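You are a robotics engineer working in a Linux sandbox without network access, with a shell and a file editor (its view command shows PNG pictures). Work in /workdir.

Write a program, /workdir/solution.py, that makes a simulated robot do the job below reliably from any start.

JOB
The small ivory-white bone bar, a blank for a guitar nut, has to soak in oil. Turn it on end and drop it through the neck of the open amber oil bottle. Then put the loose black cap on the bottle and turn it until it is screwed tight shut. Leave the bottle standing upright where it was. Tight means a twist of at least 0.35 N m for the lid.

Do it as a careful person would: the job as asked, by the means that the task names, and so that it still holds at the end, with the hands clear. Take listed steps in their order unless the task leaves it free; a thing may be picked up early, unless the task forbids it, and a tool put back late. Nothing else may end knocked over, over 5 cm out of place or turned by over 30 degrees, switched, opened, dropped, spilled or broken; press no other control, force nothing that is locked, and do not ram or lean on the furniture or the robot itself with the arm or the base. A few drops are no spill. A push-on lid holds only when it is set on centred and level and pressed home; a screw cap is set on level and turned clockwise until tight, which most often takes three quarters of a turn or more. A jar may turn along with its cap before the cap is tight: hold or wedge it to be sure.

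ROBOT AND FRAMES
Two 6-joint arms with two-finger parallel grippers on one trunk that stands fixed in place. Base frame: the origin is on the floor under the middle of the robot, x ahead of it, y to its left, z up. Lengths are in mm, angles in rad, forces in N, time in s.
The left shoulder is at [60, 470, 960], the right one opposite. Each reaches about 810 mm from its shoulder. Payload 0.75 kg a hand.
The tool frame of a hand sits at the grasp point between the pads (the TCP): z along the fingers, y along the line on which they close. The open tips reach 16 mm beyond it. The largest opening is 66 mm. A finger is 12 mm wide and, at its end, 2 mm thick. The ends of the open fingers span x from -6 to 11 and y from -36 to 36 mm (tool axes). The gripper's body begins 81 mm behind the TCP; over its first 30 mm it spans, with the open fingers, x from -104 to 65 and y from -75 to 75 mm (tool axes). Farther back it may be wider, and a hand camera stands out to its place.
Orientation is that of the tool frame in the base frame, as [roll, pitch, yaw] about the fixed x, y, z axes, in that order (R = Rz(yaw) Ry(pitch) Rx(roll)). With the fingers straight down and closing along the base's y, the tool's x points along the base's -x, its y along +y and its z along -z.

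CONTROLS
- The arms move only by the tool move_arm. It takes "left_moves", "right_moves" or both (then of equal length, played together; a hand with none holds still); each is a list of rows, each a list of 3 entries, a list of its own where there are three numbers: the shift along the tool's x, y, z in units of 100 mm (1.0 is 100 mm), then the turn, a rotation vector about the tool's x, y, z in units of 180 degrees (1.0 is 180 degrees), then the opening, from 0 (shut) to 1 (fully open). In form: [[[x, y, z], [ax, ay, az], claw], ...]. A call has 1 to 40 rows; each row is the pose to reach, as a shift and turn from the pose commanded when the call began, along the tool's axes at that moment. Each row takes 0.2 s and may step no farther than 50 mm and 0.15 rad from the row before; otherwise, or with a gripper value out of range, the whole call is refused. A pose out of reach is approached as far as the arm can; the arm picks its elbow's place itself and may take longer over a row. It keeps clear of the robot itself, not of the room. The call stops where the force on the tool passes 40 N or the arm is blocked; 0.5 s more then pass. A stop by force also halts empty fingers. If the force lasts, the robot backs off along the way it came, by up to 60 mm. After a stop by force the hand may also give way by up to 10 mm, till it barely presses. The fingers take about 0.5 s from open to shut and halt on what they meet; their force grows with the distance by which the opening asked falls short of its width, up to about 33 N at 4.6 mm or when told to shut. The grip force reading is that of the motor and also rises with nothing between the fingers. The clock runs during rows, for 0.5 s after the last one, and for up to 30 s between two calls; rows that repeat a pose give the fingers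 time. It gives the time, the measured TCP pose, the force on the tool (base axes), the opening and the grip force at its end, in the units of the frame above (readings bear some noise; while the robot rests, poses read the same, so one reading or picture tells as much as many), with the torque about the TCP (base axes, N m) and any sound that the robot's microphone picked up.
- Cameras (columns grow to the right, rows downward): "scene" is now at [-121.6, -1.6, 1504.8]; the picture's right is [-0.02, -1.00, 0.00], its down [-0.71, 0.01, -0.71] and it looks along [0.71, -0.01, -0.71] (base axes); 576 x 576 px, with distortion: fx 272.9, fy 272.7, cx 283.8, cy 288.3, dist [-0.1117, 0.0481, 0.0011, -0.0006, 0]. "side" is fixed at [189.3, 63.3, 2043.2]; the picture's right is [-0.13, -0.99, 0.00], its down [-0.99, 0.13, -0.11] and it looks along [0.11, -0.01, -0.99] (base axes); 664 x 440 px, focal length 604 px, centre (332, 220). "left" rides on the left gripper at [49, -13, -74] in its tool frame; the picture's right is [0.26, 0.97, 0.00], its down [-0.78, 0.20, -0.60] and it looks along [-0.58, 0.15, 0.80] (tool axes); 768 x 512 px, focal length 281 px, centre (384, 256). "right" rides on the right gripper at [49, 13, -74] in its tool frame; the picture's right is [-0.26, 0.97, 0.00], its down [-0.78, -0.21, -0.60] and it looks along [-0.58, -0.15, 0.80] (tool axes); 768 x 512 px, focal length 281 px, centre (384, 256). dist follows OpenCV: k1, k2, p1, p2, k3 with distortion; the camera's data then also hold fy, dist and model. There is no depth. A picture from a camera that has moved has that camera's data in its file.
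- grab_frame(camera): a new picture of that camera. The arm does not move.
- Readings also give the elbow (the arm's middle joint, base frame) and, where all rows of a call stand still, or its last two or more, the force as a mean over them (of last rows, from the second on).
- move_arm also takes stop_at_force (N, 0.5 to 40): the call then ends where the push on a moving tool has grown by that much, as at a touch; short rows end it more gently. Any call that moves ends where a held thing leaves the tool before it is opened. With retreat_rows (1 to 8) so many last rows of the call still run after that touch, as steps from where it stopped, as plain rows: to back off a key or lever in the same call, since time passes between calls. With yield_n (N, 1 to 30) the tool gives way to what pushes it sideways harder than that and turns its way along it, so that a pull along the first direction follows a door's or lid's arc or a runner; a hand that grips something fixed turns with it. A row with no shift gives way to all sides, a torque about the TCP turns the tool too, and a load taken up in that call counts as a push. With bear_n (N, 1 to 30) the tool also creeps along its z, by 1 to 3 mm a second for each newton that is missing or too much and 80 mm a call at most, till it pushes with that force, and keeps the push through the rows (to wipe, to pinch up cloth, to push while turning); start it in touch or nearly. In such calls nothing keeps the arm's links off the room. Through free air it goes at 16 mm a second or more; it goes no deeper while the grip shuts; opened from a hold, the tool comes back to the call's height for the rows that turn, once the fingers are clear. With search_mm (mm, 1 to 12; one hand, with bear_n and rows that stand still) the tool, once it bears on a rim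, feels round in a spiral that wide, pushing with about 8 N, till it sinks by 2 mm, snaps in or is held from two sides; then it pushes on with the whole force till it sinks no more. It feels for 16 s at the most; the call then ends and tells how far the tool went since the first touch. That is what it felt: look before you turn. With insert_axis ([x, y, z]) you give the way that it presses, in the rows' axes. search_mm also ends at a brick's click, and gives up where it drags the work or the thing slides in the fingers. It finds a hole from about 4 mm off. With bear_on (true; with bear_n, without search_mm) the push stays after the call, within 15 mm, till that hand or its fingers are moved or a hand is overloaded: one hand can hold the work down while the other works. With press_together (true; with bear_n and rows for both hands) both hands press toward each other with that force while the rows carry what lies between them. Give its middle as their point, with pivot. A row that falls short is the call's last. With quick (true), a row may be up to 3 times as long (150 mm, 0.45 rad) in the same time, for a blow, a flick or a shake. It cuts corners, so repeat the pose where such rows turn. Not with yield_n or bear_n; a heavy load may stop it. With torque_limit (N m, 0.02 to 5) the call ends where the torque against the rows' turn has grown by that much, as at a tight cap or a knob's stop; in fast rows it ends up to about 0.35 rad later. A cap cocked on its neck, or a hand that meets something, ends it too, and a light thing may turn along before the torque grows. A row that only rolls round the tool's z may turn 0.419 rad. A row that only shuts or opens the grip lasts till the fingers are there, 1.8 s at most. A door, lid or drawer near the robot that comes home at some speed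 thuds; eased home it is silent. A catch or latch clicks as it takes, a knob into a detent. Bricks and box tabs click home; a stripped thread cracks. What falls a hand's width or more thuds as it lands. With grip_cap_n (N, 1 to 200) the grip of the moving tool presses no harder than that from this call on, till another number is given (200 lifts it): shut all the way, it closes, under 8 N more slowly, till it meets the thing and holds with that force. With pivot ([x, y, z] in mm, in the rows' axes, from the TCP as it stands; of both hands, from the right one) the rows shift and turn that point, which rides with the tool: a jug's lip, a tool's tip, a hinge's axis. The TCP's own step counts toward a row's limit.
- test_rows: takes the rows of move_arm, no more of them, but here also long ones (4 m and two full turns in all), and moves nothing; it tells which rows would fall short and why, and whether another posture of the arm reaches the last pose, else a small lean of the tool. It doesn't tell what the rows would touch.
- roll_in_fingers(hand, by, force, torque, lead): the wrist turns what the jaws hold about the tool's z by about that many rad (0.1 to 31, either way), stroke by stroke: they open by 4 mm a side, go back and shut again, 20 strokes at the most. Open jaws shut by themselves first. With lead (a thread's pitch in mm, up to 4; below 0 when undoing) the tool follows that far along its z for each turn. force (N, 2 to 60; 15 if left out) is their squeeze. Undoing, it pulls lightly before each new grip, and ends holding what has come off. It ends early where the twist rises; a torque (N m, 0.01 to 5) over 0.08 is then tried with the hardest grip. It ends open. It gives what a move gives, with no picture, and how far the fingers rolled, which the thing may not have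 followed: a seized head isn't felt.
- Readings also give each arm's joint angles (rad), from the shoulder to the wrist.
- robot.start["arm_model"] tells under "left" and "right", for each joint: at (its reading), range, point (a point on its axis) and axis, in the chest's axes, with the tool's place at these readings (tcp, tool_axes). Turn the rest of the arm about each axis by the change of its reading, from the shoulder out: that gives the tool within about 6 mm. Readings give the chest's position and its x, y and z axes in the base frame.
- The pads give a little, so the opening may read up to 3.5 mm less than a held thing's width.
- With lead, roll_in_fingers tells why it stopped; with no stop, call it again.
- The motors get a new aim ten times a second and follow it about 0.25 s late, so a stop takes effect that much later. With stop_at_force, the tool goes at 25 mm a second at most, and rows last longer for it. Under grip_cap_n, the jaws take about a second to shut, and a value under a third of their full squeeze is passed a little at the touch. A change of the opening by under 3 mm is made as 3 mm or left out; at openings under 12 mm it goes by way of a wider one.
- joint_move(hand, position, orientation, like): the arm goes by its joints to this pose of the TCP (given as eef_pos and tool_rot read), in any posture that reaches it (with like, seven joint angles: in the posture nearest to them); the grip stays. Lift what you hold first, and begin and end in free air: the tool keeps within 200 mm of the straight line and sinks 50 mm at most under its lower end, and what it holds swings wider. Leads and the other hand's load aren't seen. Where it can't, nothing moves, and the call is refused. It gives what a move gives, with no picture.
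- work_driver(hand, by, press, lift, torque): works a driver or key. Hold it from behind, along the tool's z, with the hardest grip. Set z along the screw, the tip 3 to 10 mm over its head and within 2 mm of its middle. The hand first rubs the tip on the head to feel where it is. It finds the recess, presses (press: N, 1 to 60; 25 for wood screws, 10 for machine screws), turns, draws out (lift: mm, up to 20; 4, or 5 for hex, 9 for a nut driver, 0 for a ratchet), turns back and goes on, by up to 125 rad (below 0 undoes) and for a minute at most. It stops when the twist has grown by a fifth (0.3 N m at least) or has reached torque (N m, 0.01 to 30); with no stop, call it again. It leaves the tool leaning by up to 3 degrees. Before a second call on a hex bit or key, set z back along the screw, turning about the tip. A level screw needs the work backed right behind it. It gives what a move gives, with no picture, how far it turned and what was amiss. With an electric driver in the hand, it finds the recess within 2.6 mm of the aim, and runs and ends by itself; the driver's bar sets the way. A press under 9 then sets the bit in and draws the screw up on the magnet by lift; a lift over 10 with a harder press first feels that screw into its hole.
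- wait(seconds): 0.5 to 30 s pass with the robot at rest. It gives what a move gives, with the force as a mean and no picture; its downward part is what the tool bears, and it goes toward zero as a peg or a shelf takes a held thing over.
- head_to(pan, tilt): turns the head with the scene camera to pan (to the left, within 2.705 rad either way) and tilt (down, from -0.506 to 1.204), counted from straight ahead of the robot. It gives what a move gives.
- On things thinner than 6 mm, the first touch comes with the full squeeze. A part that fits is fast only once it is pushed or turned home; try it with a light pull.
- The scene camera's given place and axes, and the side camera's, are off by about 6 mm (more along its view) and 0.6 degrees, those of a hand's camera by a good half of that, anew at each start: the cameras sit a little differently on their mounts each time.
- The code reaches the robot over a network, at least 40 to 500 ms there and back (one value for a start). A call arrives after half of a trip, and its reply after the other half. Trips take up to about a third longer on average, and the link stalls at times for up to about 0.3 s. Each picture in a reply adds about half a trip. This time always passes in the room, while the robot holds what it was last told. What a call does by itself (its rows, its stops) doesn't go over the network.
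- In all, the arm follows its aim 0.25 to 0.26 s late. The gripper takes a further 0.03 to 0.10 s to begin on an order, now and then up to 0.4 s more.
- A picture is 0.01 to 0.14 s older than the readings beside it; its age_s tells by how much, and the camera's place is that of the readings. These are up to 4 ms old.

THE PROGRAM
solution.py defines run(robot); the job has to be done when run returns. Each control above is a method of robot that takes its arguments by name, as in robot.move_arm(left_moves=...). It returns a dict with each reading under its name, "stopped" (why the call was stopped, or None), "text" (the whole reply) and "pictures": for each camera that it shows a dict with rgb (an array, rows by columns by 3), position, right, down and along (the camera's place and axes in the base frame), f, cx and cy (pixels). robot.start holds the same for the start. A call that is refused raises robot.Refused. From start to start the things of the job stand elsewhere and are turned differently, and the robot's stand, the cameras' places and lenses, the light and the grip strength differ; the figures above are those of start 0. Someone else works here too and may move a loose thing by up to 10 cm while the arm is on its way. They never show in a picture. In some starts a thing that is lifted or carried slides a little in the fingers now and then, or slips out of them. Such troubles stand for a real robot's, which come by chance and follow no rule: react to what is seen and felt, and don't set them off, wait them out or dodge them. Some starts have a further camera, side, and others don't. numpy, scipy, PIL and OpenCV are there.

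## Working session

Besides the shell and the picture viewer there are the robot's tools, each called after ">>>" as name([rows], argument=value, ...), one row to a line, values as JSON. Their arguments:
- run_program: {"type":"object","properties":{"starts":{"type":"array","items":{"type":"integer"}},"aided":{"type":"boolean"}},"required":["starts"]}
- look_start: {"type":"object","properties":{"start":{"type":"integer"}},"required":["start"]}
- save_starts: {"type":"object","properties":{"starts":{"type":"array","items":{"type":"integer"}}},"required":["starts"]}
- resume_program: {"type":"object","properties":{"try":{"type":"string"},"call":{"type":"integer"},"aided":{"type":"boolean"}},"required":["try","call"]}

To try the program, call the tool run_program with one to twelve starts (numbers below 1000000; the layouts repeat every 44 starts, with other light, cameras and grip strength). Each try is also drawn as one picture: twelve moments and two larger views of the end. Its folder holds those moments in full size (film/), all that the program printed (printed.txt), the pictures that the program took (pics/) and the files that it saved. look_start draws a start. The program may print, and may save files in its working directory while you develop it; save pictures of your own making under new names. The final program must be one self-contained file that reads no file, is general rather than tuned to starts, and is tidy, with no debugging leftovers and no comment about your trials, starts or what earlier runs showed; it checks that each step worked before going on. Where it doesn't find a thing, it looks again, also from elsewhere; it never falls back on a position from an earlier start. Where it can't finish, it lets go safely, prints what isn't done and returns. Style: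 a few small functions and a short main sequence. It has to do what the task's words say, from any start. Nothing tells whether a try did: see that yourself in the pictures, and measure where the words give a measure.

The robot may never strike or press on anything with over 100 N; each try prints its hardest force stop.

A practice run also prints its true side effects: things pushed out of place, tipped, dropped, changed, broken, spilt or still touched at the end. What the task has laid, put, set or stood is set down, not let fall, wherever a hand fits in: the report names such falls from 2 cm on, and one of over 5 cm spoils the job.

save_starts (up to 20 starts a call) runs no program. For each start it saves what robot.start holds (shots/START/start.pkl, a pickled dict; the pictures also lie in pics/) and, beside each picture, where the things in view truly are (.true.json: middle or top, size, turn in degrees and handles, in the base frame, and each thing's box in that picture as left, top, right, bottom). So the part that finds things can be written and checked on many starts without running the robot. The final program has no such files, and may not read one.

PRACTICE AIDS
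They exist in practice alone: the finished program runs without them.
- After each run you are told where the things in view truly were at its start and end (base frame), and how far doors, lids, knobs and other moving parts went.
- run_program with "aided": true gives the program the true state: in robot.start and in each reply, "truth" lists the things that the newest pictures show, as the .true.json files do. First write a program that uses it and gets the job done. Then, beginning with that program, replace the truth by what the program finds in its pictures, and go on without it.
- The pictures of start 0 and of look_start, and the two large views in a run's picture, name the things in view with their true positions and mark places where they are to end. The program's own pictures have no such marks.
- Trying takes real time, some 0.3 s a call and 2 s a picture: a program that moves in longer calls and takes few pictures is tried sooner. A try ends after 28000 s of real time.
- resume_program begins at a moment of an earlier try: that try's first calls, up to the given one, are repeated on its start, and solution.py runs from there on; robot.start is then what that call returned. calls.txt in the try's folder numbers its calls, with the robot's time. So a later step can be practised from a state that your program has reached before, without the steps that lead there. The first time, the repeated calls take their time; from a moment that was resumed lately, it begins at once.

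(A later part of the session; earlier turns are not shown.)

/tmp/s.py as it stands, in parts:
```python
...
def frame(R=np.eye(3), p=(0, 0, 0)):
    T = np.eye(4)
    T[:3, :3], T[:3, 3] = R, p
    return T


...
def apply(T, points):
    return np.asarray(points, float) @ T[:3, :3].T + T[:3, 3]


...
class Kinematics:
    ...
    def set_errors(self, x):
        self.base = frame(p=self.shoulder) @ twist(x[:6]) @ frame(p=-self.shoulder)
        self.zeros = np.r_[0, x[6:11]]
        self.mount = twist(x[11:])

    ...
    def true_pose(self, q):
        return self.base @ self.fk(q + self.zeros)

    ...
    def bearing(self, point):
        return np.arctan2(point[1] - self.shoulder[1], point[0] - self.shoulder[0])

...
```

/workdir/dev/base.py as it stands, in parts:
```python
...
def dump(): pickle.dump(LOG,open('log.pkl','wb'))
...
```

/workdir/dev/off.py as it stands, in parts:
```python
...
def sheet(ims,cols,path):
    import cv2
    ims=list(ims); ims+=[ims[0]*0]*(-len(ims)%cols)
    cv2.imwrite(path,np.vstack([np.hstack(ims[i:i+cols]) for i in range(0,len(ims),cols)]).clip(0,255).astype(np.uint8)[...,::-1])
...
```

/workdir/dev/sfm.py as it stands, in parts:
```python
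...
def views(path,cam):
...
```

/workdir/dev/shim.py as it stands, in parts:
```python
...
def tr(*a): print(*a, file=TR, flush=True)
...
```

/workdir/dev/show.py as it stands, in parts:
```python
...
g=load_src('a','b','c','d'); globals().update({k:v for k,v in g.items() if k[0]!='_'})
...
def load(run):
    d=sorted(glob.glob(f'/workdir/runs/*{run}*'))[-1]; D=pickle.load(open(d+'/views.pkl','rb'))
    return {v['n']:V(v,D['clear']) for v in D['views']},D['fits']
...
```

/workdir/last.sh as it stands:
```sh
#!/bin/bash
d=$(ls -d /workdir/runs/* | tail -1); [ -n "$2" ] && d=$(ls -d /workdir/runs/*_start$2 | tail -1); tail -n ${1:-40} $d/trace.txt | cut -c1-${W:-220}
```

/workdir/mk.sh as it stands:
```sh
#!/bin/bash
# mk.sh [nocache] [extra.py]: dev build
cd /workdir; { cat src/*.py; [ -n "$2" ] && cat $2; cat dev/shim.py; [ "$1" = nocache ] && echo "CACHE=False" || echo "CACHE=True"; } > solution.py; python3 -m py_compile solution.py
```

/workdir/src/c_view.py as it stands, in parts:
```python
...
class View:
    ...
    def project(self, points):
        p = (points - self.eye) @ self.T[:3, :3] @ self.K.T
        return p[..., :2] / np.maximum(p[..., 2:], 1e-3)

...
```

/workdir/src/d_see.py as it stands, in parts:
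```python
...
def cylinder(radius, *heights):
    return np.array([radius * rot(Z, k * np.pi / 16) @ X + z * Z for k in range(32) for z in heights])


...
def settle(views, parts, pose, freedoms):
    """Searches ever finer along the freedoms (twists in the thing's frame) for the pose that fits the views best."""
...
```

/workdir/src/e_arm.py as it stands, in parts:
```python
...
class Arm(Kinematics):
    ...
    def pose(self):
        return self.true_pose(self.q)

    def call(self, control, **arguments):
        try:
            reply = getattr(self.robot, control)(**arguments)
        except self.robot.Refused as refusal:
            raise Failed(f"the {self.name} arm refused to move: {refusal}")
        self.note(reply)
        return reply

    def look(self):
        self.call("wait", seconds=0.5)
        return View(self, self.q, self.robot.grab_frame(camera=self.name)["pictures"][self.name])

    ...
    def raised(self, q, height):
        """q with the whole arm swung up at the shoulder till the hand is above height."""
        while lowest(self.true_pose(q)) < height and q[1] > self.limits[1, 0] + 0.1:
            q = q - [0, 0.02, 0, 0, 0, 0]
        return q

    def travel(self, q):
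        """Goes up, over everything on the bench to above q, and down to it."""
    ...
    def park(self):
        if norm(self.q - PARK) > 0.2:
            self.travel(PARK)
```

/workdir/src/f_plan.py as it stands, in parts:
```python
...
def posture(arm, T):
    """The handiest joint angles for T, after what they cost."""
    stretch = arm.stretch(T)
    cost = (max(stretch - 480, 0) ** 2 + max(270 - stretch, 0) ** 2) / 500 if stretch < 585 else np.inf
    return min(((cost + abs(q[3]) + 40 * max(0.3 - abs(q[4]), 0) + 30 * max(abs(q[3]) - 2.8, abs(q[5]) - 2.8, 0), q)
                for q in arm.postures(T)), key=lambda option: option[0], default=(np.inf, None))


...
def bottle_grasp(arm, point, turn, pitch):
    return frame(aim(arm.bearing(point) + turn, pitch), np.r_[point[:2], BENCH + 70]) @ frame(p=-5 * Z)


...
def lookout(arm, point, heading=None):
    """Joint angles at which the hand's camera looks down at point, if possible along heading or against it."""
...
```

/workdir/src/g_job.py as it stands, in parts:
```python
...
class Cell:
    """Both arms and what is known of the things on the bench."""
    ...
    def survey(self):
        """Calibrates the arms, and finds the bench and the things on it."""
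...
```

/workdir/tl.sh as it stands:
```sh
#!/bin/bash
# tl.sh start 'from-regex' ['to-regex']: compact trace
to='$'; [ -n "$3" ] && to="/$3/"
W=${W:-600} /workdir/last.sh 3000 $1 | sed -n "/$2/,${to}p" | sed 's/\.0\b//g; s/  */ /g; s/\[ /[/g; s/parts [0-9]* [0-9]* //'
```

```bash
cd /workdir; ./tl.sh 12 press
```

```text
press j7 0.03 Tr 0 Tl 0.04 z 1030.5 977.8 26.2 bottle [313, -150, 964] y-165 t1 lid [314, -149, 1027] y-120 t1 []
open j7 0.03 Tr 0.05 Tl 0.04 z 1030.1 977.8 39.4 bottle [313, -151, 964] y-165 t1 lid [314, -150, 1027] y-120 t1 []
back j7 -1.161 Tr -0.04 Tl 0.06 z 1029.8 977.7 39.4 bottle [312, -151, 964] y-165 t1 lid [313, -150, 1027] y-119 t1 []
shut j7 -1.164 Tr -0.05 Tl 0.05 z 1029.9 977.6 26.4 bottle [313, -150, 964] y-165 t1 lid [314, -150, 1027] y-120 t0 []
turn j7 0.82 Tr 0.08 Tl -0.02 z 1028.9 977.7 26.4 bottle [314, -151, 964] y-165 t1 lid [314, -150, 1026] y126 t1 []
open j7 0.829 Tr 0.04 Tl 0.02 z 1028.8 977.7 39.4 bottle [314, -151, 964] y-165 t1 lid [314, -150, 1026] y126 t1 []
back j7 -1.166 Tr -0.06 Tl 0.02 z 1029.1 977.7 39.4 bottle [314, -151, 964] y-165 t1 lid [314, -150, 1026] y126 t1 []
shut j7 -1.166 Tr 0.02 Tl 0.04 z 1029.2 977.6 26.2 bottle [314, -151, 964] y-165 t1 lid [314, -150, 1026] y125 t1 []
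turn j7 0.824 Tr 0.06 Tl -0.04 z 1027.9 977.6 26.2 bottle [314, -151, 964] y-165 t1 lid [314, -150, 1025] y11 t1 []
open j7 0.824 Tr 0 Tl 0.06 z 1028 977.5 39.2 bottle [314, -151, 964] y-165 t1 lid [314, -150, 1025] y11 t1 []
back j7 -1.166 Tr -0.01 Tl 0.04 z 1028.3 977.5 39.2 bottle [313, -151, 964] y-165 t1 lid [314, -150, 1025] y11 t1 []
shut j7 -1.169 Tr -0.1 Tl 0.04 z 1028.2 977.8 26.2 bottle [314, -151, 964] y-165 t1 lid [315, -150, 1025] y11 t1 []
turn j7 0.288 Tr -0.33 Tl 0.24 z 1027.2 977.5 26.2 bottle [313, -151, 964] y-166 t1 lid [314, -150, 1024] y-69 t1 stopped in row 16 (right hand): the torque grew by the amount asked; the commanded pose is now the measured one []
more j7 0.291 Tr 0.07 Tl 0.04 z 1027.3 977.5 26.2 bottle [313, -151, 964] y-166 t1 lid [314, -150, 1024] y-69 t1 []
more j7 0.312 Tr 0.37 Tl -0.29 z 1027.2 977.5 26.1 bottle [313, -151, 964] y-166 t1 lid [314, -150, 1024] y-70 t1 []
more j7 0.351 Tr 0.4 Tl -0.33 z 1027.2 977.5 26.1 bottle [313, -151, 964] y-166 t1 lid [313, -150, 1024] y-71 t1 []
more j7 0.391 Tr 0.45 Tl -0.33 z 1027.2 977.5 26.1 bottle [313, -151, 964] y-166 t1 lid [313, -150, 1024] y-72 t1 []
more j7 0.424 Tr 0.44 Tl -0.36 z 1027.2 977.6 26.1 bottle [313, -151, 964] y-166 t1 lid [313, -150, 1024] y-73 t1 []
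more j7 0.464 Tr 0.49 Tl -0.38 z 1027.2 977.7 26.1 bottle [313, -151, 964] y-167 t1 lid [313, -150, 1024] y-75 t1 []
more j7 0.499 Tr 0.46 Tl -0.42 z 1027.1 977.7 26.1 bottle [312, -150, 964] y-168 t1 lid [313, -150, 1024] y-76 t1 []
more j7 0.543 Tr 0.52 Tl -0.45 z 1027.1 977.9 26.1 bottle [312, -150, 964] y-169 t1 lid [312, -150, 1024] y-78 t1 []
more j7 0.574 Tr 0.57 Tl -0.46 z 1027.1 977.8 26.1 bottle [312, -150, 964] y-169 t1 lid [312, -149, 1024] y-79 t1 []
more j7 0.625 Tr 0.59 Tl -0.51 z 1027 977.8 26.1 bottle [312, -150, 964] y-170 t1 lid [312, -149, 1024] y-81 t1 []
more j7 0.661 Tr 0.6 Tl -0.55 z 1027 977.9 26.2 bottle [312, -150, 964] y-170 t1 lid [312, -149, 1024] y-83 t1 []
more j7 0.691 Tr 0.62 Tl -0.52 z 1027.1 977.9 26.2 bottle [312, -149, 964] y-170 t1 lid [312, -149, 1024] y-84 t1 []
more j7 0.731 Tr 0.64 Tl -0.49 z 1027.1 977.9 26.2 bottle [311, -149, 964] y-171 t1 lid [312, -149, 1024] y-85 t1 []
more j7 0.775 Tr 0.63 Tl -0.51 z 1027.1 977.9 26.2 bottle [311, -149, 964] y-171 t1 lid [312, -149, 1024] y-85 t1 []
wait j7 0.775 Tr 0.61 Tl -0.44 z 1027.1 977.9 26.2 bottle [311, -149, 964] y-171 t1 lid [312, -149, 1024] y-85 t1 []
less j7 0.775 Tr 0.31 Tl -0.37 z 1027.1 977.9 26.2 bottle [311, -149, 964] y-171 t1 lid [312, -149, 1024] y-85 t1 []
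less j7 0.766 Tr -0.04 Tl -0.02 z 1027.1 977.8 26.2 bottle [312, -149, 964] y-171 t1 lid [312, -149, 1024] y-84 t1 []
less j7 0.757 Tr -0.43 Tl 0.31 z 1027.1 977.8 26.2 bottle [312, -149, 964] y-171 t1 lid [312, -149, 1024] y-84 t1 []
less j7 0.724 Tr -0.39 Tl 0.31 z 1027.1 977.8 26.2 bottle [312, -149, 964] y-170 t1 lid [312, -149, 1024] y-84 t1 []
open j7 0.698 Tr -0.05 Tl -0.02 z 1027.3 977.8 39.2 bottle [312, -149, 964] y-170 t1 lid [312, -149, 1024] y-84 t1 []
```

View /workdir/pics/m.png

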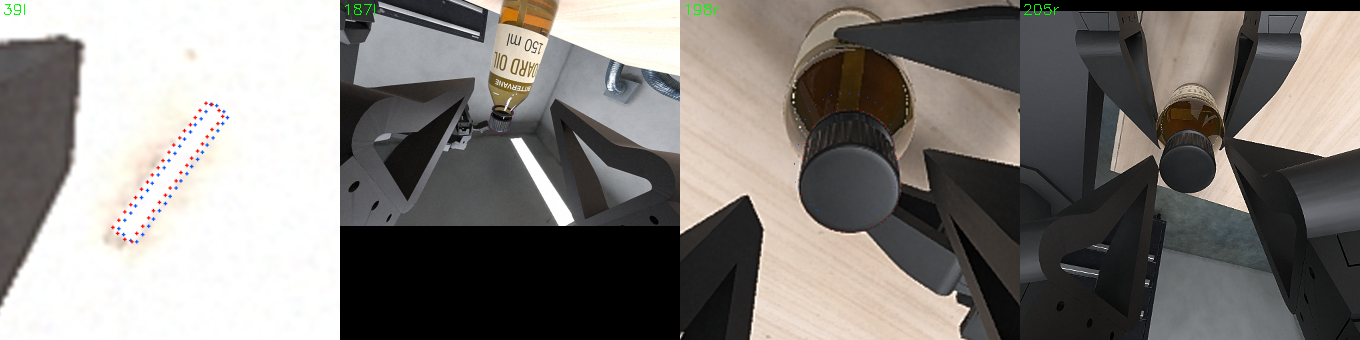

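```bash
cd /workdir
python3 - <<'E'
import sys; sys.path.insert(0,'dev')
from show import *
k=g['Kinematics'](pickle.load(open('shots/12/start.pkl','rb')),'left'); k.set_errors(pickle.load(open('cache/12.pkl','rb'))[0][0])
D=pickle.load(open(f'runs/017_start12/views.pkl','rb'))
for n,a,q0,C,q1,w in D['sends']:
    if a=='left' and 190<=n<=228: print(n,len(C),k.true_pose(q0)[:3,3],k.true_pose(q1)[:3,3],w)
a,_=load('012_start12'); b,_=load('017_start12')
ims=[cv2.resize(v.rgb,(450,300)) for v in (a[38],b[39],b[44],b[226])]
ims+=[cv2.resize(cv2.imread(f)[...,::-1],(450,300)) for f in sorted(glob.glob('runs/018_start12/film/*'))[5:7]]
sheet(ims,3,'pics/m.png')
for n,v in b.items(): print(n,'%.0f/%.2f'%(v.rgb.mean(),(v.rgb.min(2)>250).mean()),end=' ')
E
ls runs/018_start12/film | head -30
```

```text
190 2 [ 299.5 -147.8  970.2] [ 299.4 -147.8  971.3] 65.8
191 2 [ 299.4 -147.8  971.3] [ 300.6 -147.5  972.2] 65.8
192 14 [ 300.6 -147.5  972.2] [ 300.8 -146.6  973.6] 46.2
218 3 [ 301.9 -145.2  981.7] [ 300.  -145.5  977.9] 44.0
219 2 [ 300.  -145.5  977.9] [ 300.2 -146.7  987.4] 44.0
220 21 [ 300.2 -146.7  987.4] [400.5 -28.7 996.7] 39.7
221 21 [400.5 -28.7 996.7] [506.3  98.4 996.8] 39.2
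222 10 [506.3  98.4 996.8] [552.9 154.7 996.9] 38.9
223 3 [552.9 154.7 996.9] [553.5 155.3 996.7] 38.9
224 2 [553.5 155.3 996.7] [554.  155.3 996.5] 38.7
227 11 [554.7 155.9 996.5] [556.3 154.8 996.6] 38.7
228 2 [556.3 154.8 996.6] [556.3 154.9 997. ] 38.7
8 132/0.03 16 120/0.09 27 118/0.09 33 118/0.05 39 153/0.21 44 136/0.05 47 138/0.10 51 115/0.02 54 127/0.05 57 126/0.01 63 104/0.00 67 128/0.00 70 111/0.01 73 111/0.00 76 117/0.00 86 152/0.03 107 87/0.00 112 85/0.00 119 87/0.00 123 90/0.00 137 117/0.00 146 128/0.00 152 131/0.00 159 116/0.01 164 116/0.01 170 106/0.00 176 94/0.00 187 116/0.03 198 80/0.00 201 85/0.00 205 87/0.00 208 73/0.00 211 86/0.00 226 107/0.03 232 121/0.06 00_0s.png
01_22s.png
02_46s.png
03_72s.png
04_104s.png
05_131s.png
06_170s.png
07_214s.png
08_271s.png
09_336s.png
10_416s.png
11_502s.png
```

View /workdir/pics/m.png

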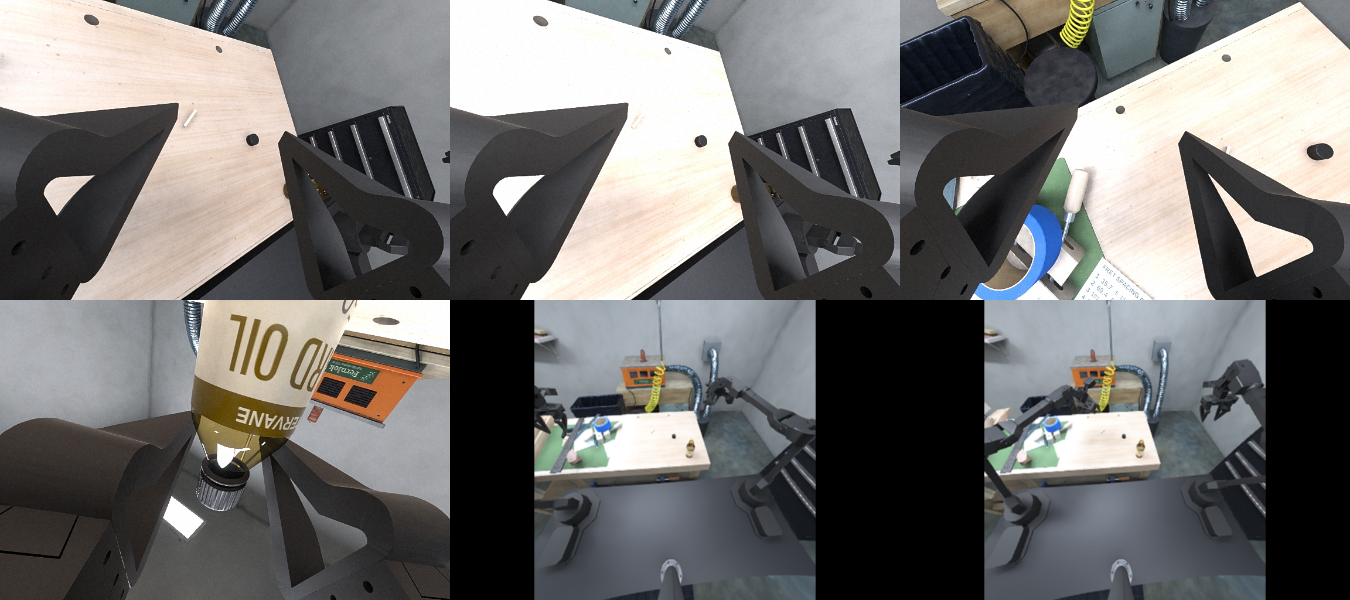

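```bash
cd /workdir; cat > x1.py <<'E'

def run(robot):
    cell = Cell(robot)
    cell.survey()
    l, r = cell.arms
    P = np.array([330., -100, 1060])
    T = frame(aim(l.bearing(P) + np.pi / 2, 0), P)
    r.travel(posture(r, T)[1])
    l.travel(posture(l, frame(aim(l.bearing(P), 1.25, np.pi), P + 150 * Z - 150 * rot(Z, l.bearing(P)) @ X))[1])
    pickle.dump(r.pose, open('r.pkl', 'wb'))
    l.look()
    r.park()
    l.travel(posture(l, bottle_grasp(l, np.array([300., -100, 0]), 0, 1.38))[1]); l.look()
    l.travel(l.raised(lookout(l, apply(cell.bar.pose, 9 * Z)), HIGH))
    for k in range(5):
        v = l.look(); tr('mean', v.rgb.mean(), (v.rgb.min(2) > 250).mean())
    l.call('wait', seconds=10); v = l.look(); tr('mean', v.rgb.mean(), (v.rgb.min(2) > 250).mean())
    l.travel(posture(l, bottle_grasp(l, np.array([300., -100, 0]), 0, 1.38))[1]); l.look()
    l.travel(l.raised(lookout(l, apply(cell.bar.pose, 9 * Z)), HIGH))
    l.call('wait', seconds=10)
    for k in range(3):
        v = l.look(); tr('mean', v.rgb.mean(), (v.rgb.min(2) > 250).mean())
E
./mk.sh c x1.py
```

```text
(no output)
```

>>> run_program(starts=[12], aided=true)

```text
start 12: the program crashed; ended at 11 s after 4 calls; force stops 0; side effects: none; picture: runs/019_start12/film.png
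truly, at the start (base frame, mm): bone nut blank middle [523.0, 75.0, 904.0], turned -46.0 degrees; fretboard oil bottle middle [567.0, 154.0, 964.0], turned -129.0 degrees; fret spacing card middle [399.0, 348.0, 902.0], turned -152.0 degrees; lid middle [460.0, -70.0, 908.0], turned -90.0 degrees
truly, at the end (base frame, mm): bone nut blank middle [523.0, 75.0, 904.0], turned -46.0 degrees; fretboard oil bottle middle [567.0, 154.0, 964.0], turned -129.0 degrees; lid middle [460.0, -70.0, 908.0], turned -90.0 degrees; mahogany offcut middle [310.0, 538.0, 933.0], turned -135.0 degrees; blue pencil middle [446.0, 457.0, 906.0], turned -162.0 degrees; fret spacing card middle [399.0, 348.0, 902.0], turned -152.0 degrees; inner handscrew handle middle [495.0, 507.0, 927.0], turned to -0.0 degrees (shut 0.0, open 360.0); blue masking tape roll middle [551.0, 422.0, 971.0], turned -90.0 degrees; wooden handscrew clamp middle [533.0, 464.0, 925.0], turned -153.0 degrees; spiral notepad middle [491.0, 565.0, 905.0], turned -156.0 degrees; blue bar clamp handle middle [241.0, -42.0, 747.0], turned to -0.0 degrees (shut 0.0, open 360.0); loose ebony fretboard middle [481.0, 652.0, 912.0], turned -177.0 degrees; handscrew jaw middle [569.0, 426.0, 925.0], turned to -0.0 degrees (shut -12.0, open 38.0); green bench mat middle [466.0, 667.0, 901.0], turned -90.0 degrees; blue bar clamp jaw middle [240.0, 15.0, 734.0], slid to 0.0 (shut 0.0, open 420.0); blue bar clamp pad middle [241.0, 54.0, 747.0], slid to -0.0 (shut 0.0, open 25.0)
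truly, parts that move: inner handscrew handle turns from 0 (shut) to 360 (open) degrees: -0 at the start, -0 to -0 on the way, -0 at the end; handscrew jaw turns from -12 (shut) to 38 (open) degrees: -0 at the start, -0 to -0 on the way, -0 at the end; outer handscrew handle turns from 0 (shut) to 360 (open) degrees: -0 at the start, -0 to -0 on the way, -0 at the end; blue bar clamp handle turns from 0 (shut) to 360 (open) degrees: -0 at the start, -0 to -0 on the way, -0 at the end; blue bar clamp jaw slides from 0 (shut) to 420 (open) mm: 0 at the start, 0 to 0 on the way, 0 at the end; blue bar clamp pad slides from 0 (shut) to 25 (open) mm: -0 at the start, -0 to -0 on the way, -0 at the end
Traceback (most recent call last):
  File "solution.py", line 909, in new
    try: return old(s, *a, **k)
                ~~~^^^^^^^^^^^^
  File "solution.py", line 487, in travel
    start, end = self.raised(self.q, height), self.raised(q, height)
                                              ~~~~~~~~~~~^^^^^^^^^^^
  File "solution.py", line 480, in raised
    while lowest(self.true_pose(q)) < height and q[1] > self.limits[1, 0] + 0.1:
                 ~~~~~~~~~~~~~~^^^
  File "solution.py", line 122, in true_pose
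    return self.base @ self.fk(q + self.zeros)
                               ~~^~~~~~~~~~~~
TypeError: unsupported operand type(s) for +: 'NoneType' and 'float'

During handling of the above exception, another exception occurred:

Traceback (most recent call last):
  File "solution.py", line 949, in run
    try: _run(Rec(robot))
         ~~~~^^^^^^^^^^^^
  File "solution.py", line 871, in run
    l.travel(posture(l, frame(aim(l.bearing(P), 1.25, np.pi), P + 150 * Z - 150 * rot(Z, l.bearing(P)) @ X))[1])
    ~~~~~~~~^^^^^^^^^^^^^^^^^^^^^^^^^^^^^^^^^^^^^^^^^^^^^^^^^^^^^^^^^^^^^^^^^^^^^^^^^^^^^^^^^^^^^^^^^^^^^^^^^^^^
  File "solution.py", line 910, in new
    finally: tr('#%d(%d) %.0fs' % (s.robot.n, s.robot.n - n0, s.robot.last['time_s']), s.name[0], name, fmt(s, *a, **k))
                                                                                                        ~~~^^^^^^^^^^^^
  File "solution.py", line 915, in <lambda>
    _wrap(Arm, 'travel', lambda s, q: '%s q%s err %s' % (s.pose[:3, 3].round(), q, s.pose[:3, 3] - s.true_pose(q)[:3, 3]))
                                                                                                   ~~~~~~~~~~~^^^
  File "solution.py", line 122, in true_pose
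    return self.base @ self.fk(q + self.zeros)
                               ~~^~~~~~~~~~~~
TypeError: unsupported operand type(s) for +: 'NoneType' and 'float'
```

```bash
cd /workdir; ./tl.sh 12 . | grep -v truth | cut -c1-80; python3 - <<'E'
import sys; sys.path.insert(0,'dev')
from show import *
views,_=load('019_start12'); v=list(views.values())[0]; T=pickle.load(open('runs/019_start12/r.pkl','rb'))
print(apply(inv(T),v.eye))
xs,zs=np.meshgrid(np.arange(-160,160,.4),np.arange(-280,40,.4))
u=v.project(apply(T,np.dstack([xs,0*xs,zs]))).astype(np.float32)
im=cv2.remap((255*(v.rgb/255.)**.55).astype(np.uint8),u[...,0],u[...,1],cv2.INTER_CUBIC)
for x in range(-150,160,50): cv2.line(im,(int((x+160)/.4),0),(int((x+160)/.4),800),(0,255,0),1); cv2.putText(im,str(x),(int((x+160)/.4),12),0,.5,(255,255,0))
for z in range(-250,40,50): cv2.line(im,(0,int((z+280)/.4)),(800,int((z+280)/.4)),(0,255,0),1); cv2.putText(im,str(z),(0,int((z+280)/.4)),0,.5,(255,255,0))
sheet([im],1,'pics/m.png')
E
```

```text
#2(2) 6s l travel [300. 472. 1159.] q[0. -0.3 1.6 0. 1.9 0. ] err [-0.3 1.9 1.2]
bottle [559.5 155.4 900. ]
bar [515.4 76.2 900. ]
cap [452.8 -69. 900. ]
#4(2) 11s r travel [330. -100. 1064.] q[0.9 0.3 1.1 0. 1.7 0.5] err [0.2 0.2 4.4Traceback (most recent call last):
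  File "<stdin>", line 3, in <module>
IndexError: list index out of range
```

View /workdir/pics/m.png

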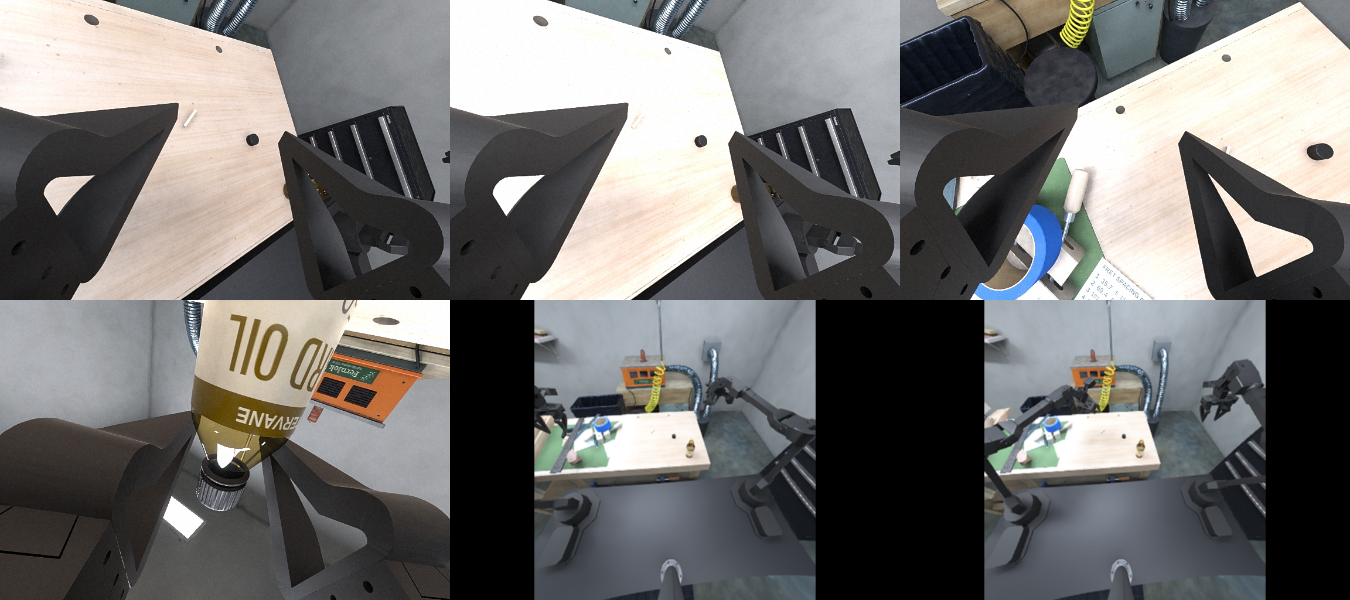

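```bash
cd /workdir; sed -i 's/1.25, np.pi), P + 150 \* Z - 150/1.25, 2.8), P + 90 * Z - 190/' x1.py; ./mk.sh c x1.py
```

```text
(no output)
```

>>> run_program(starts=[12], aided=true)

```text
start 12: the program ran to its end; ended at 118 s after 51 calls; force stops 0; side effects: none; picture: runs/020_start12/film.png
truly, at the start (base frame, mm): bone nut blank middle [523.0, 75.0, 904.0], turned -46.0 degrees; fretboard oil bottle middle [567.0, 154.0, 964.0], turned -129.0 degrees; fret spacing card middle [399.0, 348.0, 902.0], turned -152.0 degrees; lid middle [460.0, -70.0, 908.0], turned -90.0 degrees
truly, at the end (base frame, mm): bone nut blank middle [523.0, 75.0, 904.0], turned -46.0 degrees; fretboard oil bottle middle [567.0, 154.0, 964.0], turned -129.0 degrees; fret spacing card middle [399.0, 348.0, 902.0], turned -152.0 degrees; outer handscrew handle middle [577.0, 345.0, 926.0], turned to -0.0 degrees (shut 0.0, open 360.0); lid middle [460.0, -70.0, 908.0], turned -90.0 degrees; blue masking tape roll middle [551.0, 422.0, 971.0], turned -90.0 degrees; handscrew jaw middle [569.0, 426.0, 925.0], turned to -0.0 degrees (shut -12.0, open 38.0); blue pencil middle [446.0, 457.0, 906.0], turned -162.0 degrees; wooden handscrew clamp middle [533.0, 464.0, 925.0], turned -153.0 degrees; inner handscrew handle middle [495.0, 507.0, 927.0], turned to -0.0 degrees (shut 0.0, open 360.0); blue bar clamp pad middle [241.0, 54.0, 747.0], slid to -0.0 (shut 0.0, open 25.0); mahogany offcut middle [310.0, 538.0, 933.0], turned -135.0 degrees
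truly, parts that move: inner handscrew handle turns from 0 (shut) to 360 (open) degrees: -0 at the start, -0 to -0 on the way, -0 at the end; handscrew jaw turns from -12 (shut) to 38 (open) degrees: -0 at the start, -0 to -0 on the way, -0 at the end; outer handscrew handle turns from 0 (shut) to 360 (open) degrees: -0 at the start, -0 to -0 on the way, -0 at the end; blue bar clamp handle turns from 0 (shut) to 360 (open) degrees: -0 at the start, -0 to -0 on the way, -0 at the end; blue bar clamp jaw slides from 0 (shut) to 420 (open) mm: 0 at the start, 0 to 0 on the way, 0 at the end; blue bar clamp pad slides from 0 (shut) to 25 (open) mm: -0 at the start, -0 to -0 on the way, -0 at the end; grey bar clamp jaw slides from 0 (shut) to 420 (open) mm: 0 at the start, 0 to 0 on the way, 0 at the end
```

```bash
cd /workdir; ./tl.sh 12 . | grep mean | cut -c1-80; python3 - <<'E'
import sys; sys.path.insert(0,'dev')
from show import *
views,_=load('020_start12'); v=list(views.values())[0]; T=pickle.load(open('runs/020_start12/r.pkl','rb'))
print(apply(inv(T),v.eye))
xs,zs=np.meshgrid(np.arange(-160,160,.4),np.arange(-280,40,.4))
u=v.project(apply(T,np.dstack([xs,0*xs,zs]))).astype(np.float32)
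im=cv2.remap((255*(v.rgb/255.)**.55).astype(np.uint8),u[...,0],u[...,1],cv2.INTER_CUBIC)
for x in range(-150,160,50): cv2.line(im,(int((x+160)/.4),0),(int((x+160)/.4),800),(0,255,0),1); cv2.putText(im,str(x),(int((x+160)/.4),12),0,.5,(255,255,0))
for z in range(-250,40,50): cv2.line(im,(0,int((z+280)/.4)),(800,int((z+280)/.4)),(0,255,0),1); cv2.putText(im,str(z),(0,int((z+280)/.4)),0,.5,(255,255,0))
sheet([im],1,'pics/m.png')
E
```

```text
mean 130.63158 0.032971700032552086
mean 125.74332 0.006299336751302083
mean 127.079185 0.010510762532552084
mean 134.80513 0.05594635009765625
mean 131.35568 0.036265055338541664
mean 137.5791 0.06729634602864583
mean 135.31075 0.057604471842447914
mean 116.41135 0.0007909138997395834
mean 138.94865 0.07209523518880208
[ -33.2  250.8 -153. ]
```

View /workdir/pics/m.png

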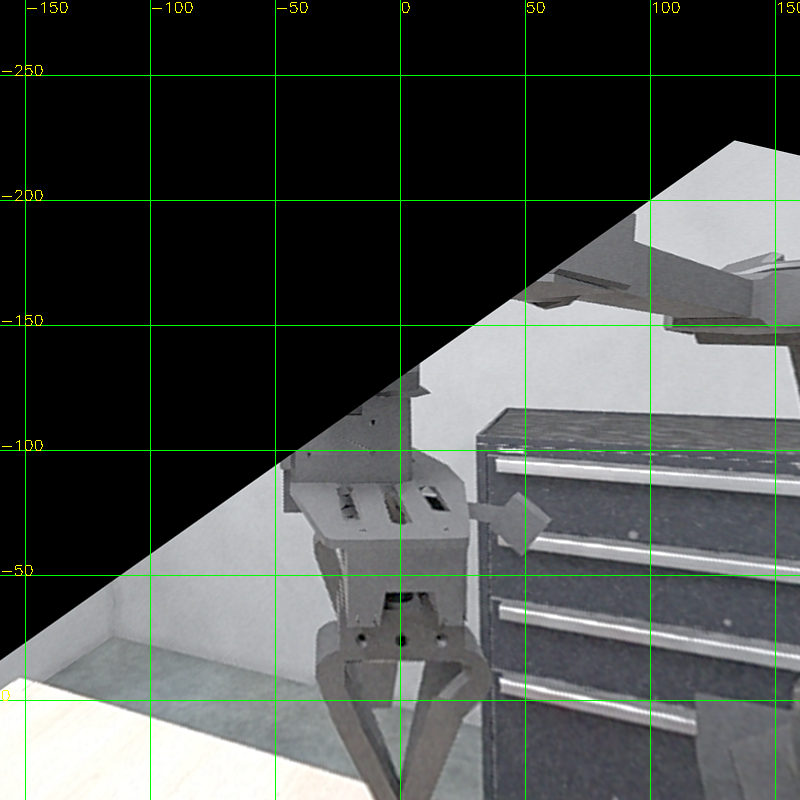

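```bash
cd /workdir
cat > t6.py <<'E'
import sys; sys.path.insert(0,'dev')
from show import *
AMBER=np.array([1,0,-1.])
models=dict(sh=[(np.r_[cylinder(23.8,70,80),cylinder(11.5,108)],2.5*AMBER)],body=[(np.r_[cylinder(23.8,0,80),cylinder(11.5,108)],4*AMBER)],un=[(np.r_[cylinder(23.8,0,80),cylinder(11.5,108)],None)])
ims=[]
for run,n,p in (('012_start12',17,(559.5,155.4)),('017_start12',16,(559.5,155.4)),('017_start12',33,(300,-151)),('017_start12',187,(301,-151)),('017_start12',232,(555,158)),('015_start20',91,(384,-133.6))):
    views,_=load(run); v=views[n]; out=[]
    for k,m in models.items():
        P,sc=settle([v],m,frame(p=np.r_[p,900]),ON_BENCH[1:]); d=v.tool[:3,:3].T@(P[:3,3]-np.r_[p,900])
        out.append(f'{k} {d[1:]} {sc:.2f}/'+'/'.join('%.2f'%settle([v],m,frame(p=np.r_[p,900]+o*v.tool[:3,1]),ON_BENCH[1:])[1] for o in (-40,-20,20,40)))
    print(n,*out); ims.append(cv2.resize(np.clip((v.colour@AMBER)*150+60,0,255).astype(np.uint8),(330,220))[...,None].repeat(3,2))
sheet(ims,3,'pics/m.png')
E
python3 t6.py
```

```text
17 sh [-1.6 -2. ] 0.38/0.07/0.12/0.09/0.07 body [-1.8 -2.5] 0.43/0.08/0.09/0.15/0.06 un [-1.8 -3.5] 0.62/0.22/0.32/0.34/0.39
16 sh [-0.7 -6.1] 0.38/0.07/0.14/0.07/0.07 body [-1.7 -2.2] 0.42/0.09/0.10/0.08/0.07 un [-1.8 -3.6] 0.64/0.20/0.29/0.32/0.35
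33 sh [-2.6 -3.3] 0.42/0.06/0.12/0.05/0.04 body [-2.8 -2.3] 0.42/0.09/0.13/0.06/0.05 un [-3.1 -4.2] 0.46/0.19/0.31/0.24/0.23
187 sh [-1.4 -2.2] 0.36/0.05/0.09/0.04/0.01 body [-1.7 -2. ] 0.46/0.11/0.11/0.10/0.05 un [-1.9 -3.6] 0.51/0.19/0.34/0.30/0.25
232 sh [-1.3 -1.6] 0.41/0.06/0.13/0.08/0.04 body [-2.1  3. ] 0.26/0.08/0.11/0.12/0.13 un [-1.5 -4. ] 0.49/0.18/0.26/0.24/0.25
91 sh [ 0.6 -0.2] 0.37/0.05/0.14/0.20/0.06 body [ 0.5 -0.3] 0.42/0.01/0.12/0.05/0.04 un [-0.2  2.9] 0.54/0.21/0.30/0.15/0.28
```

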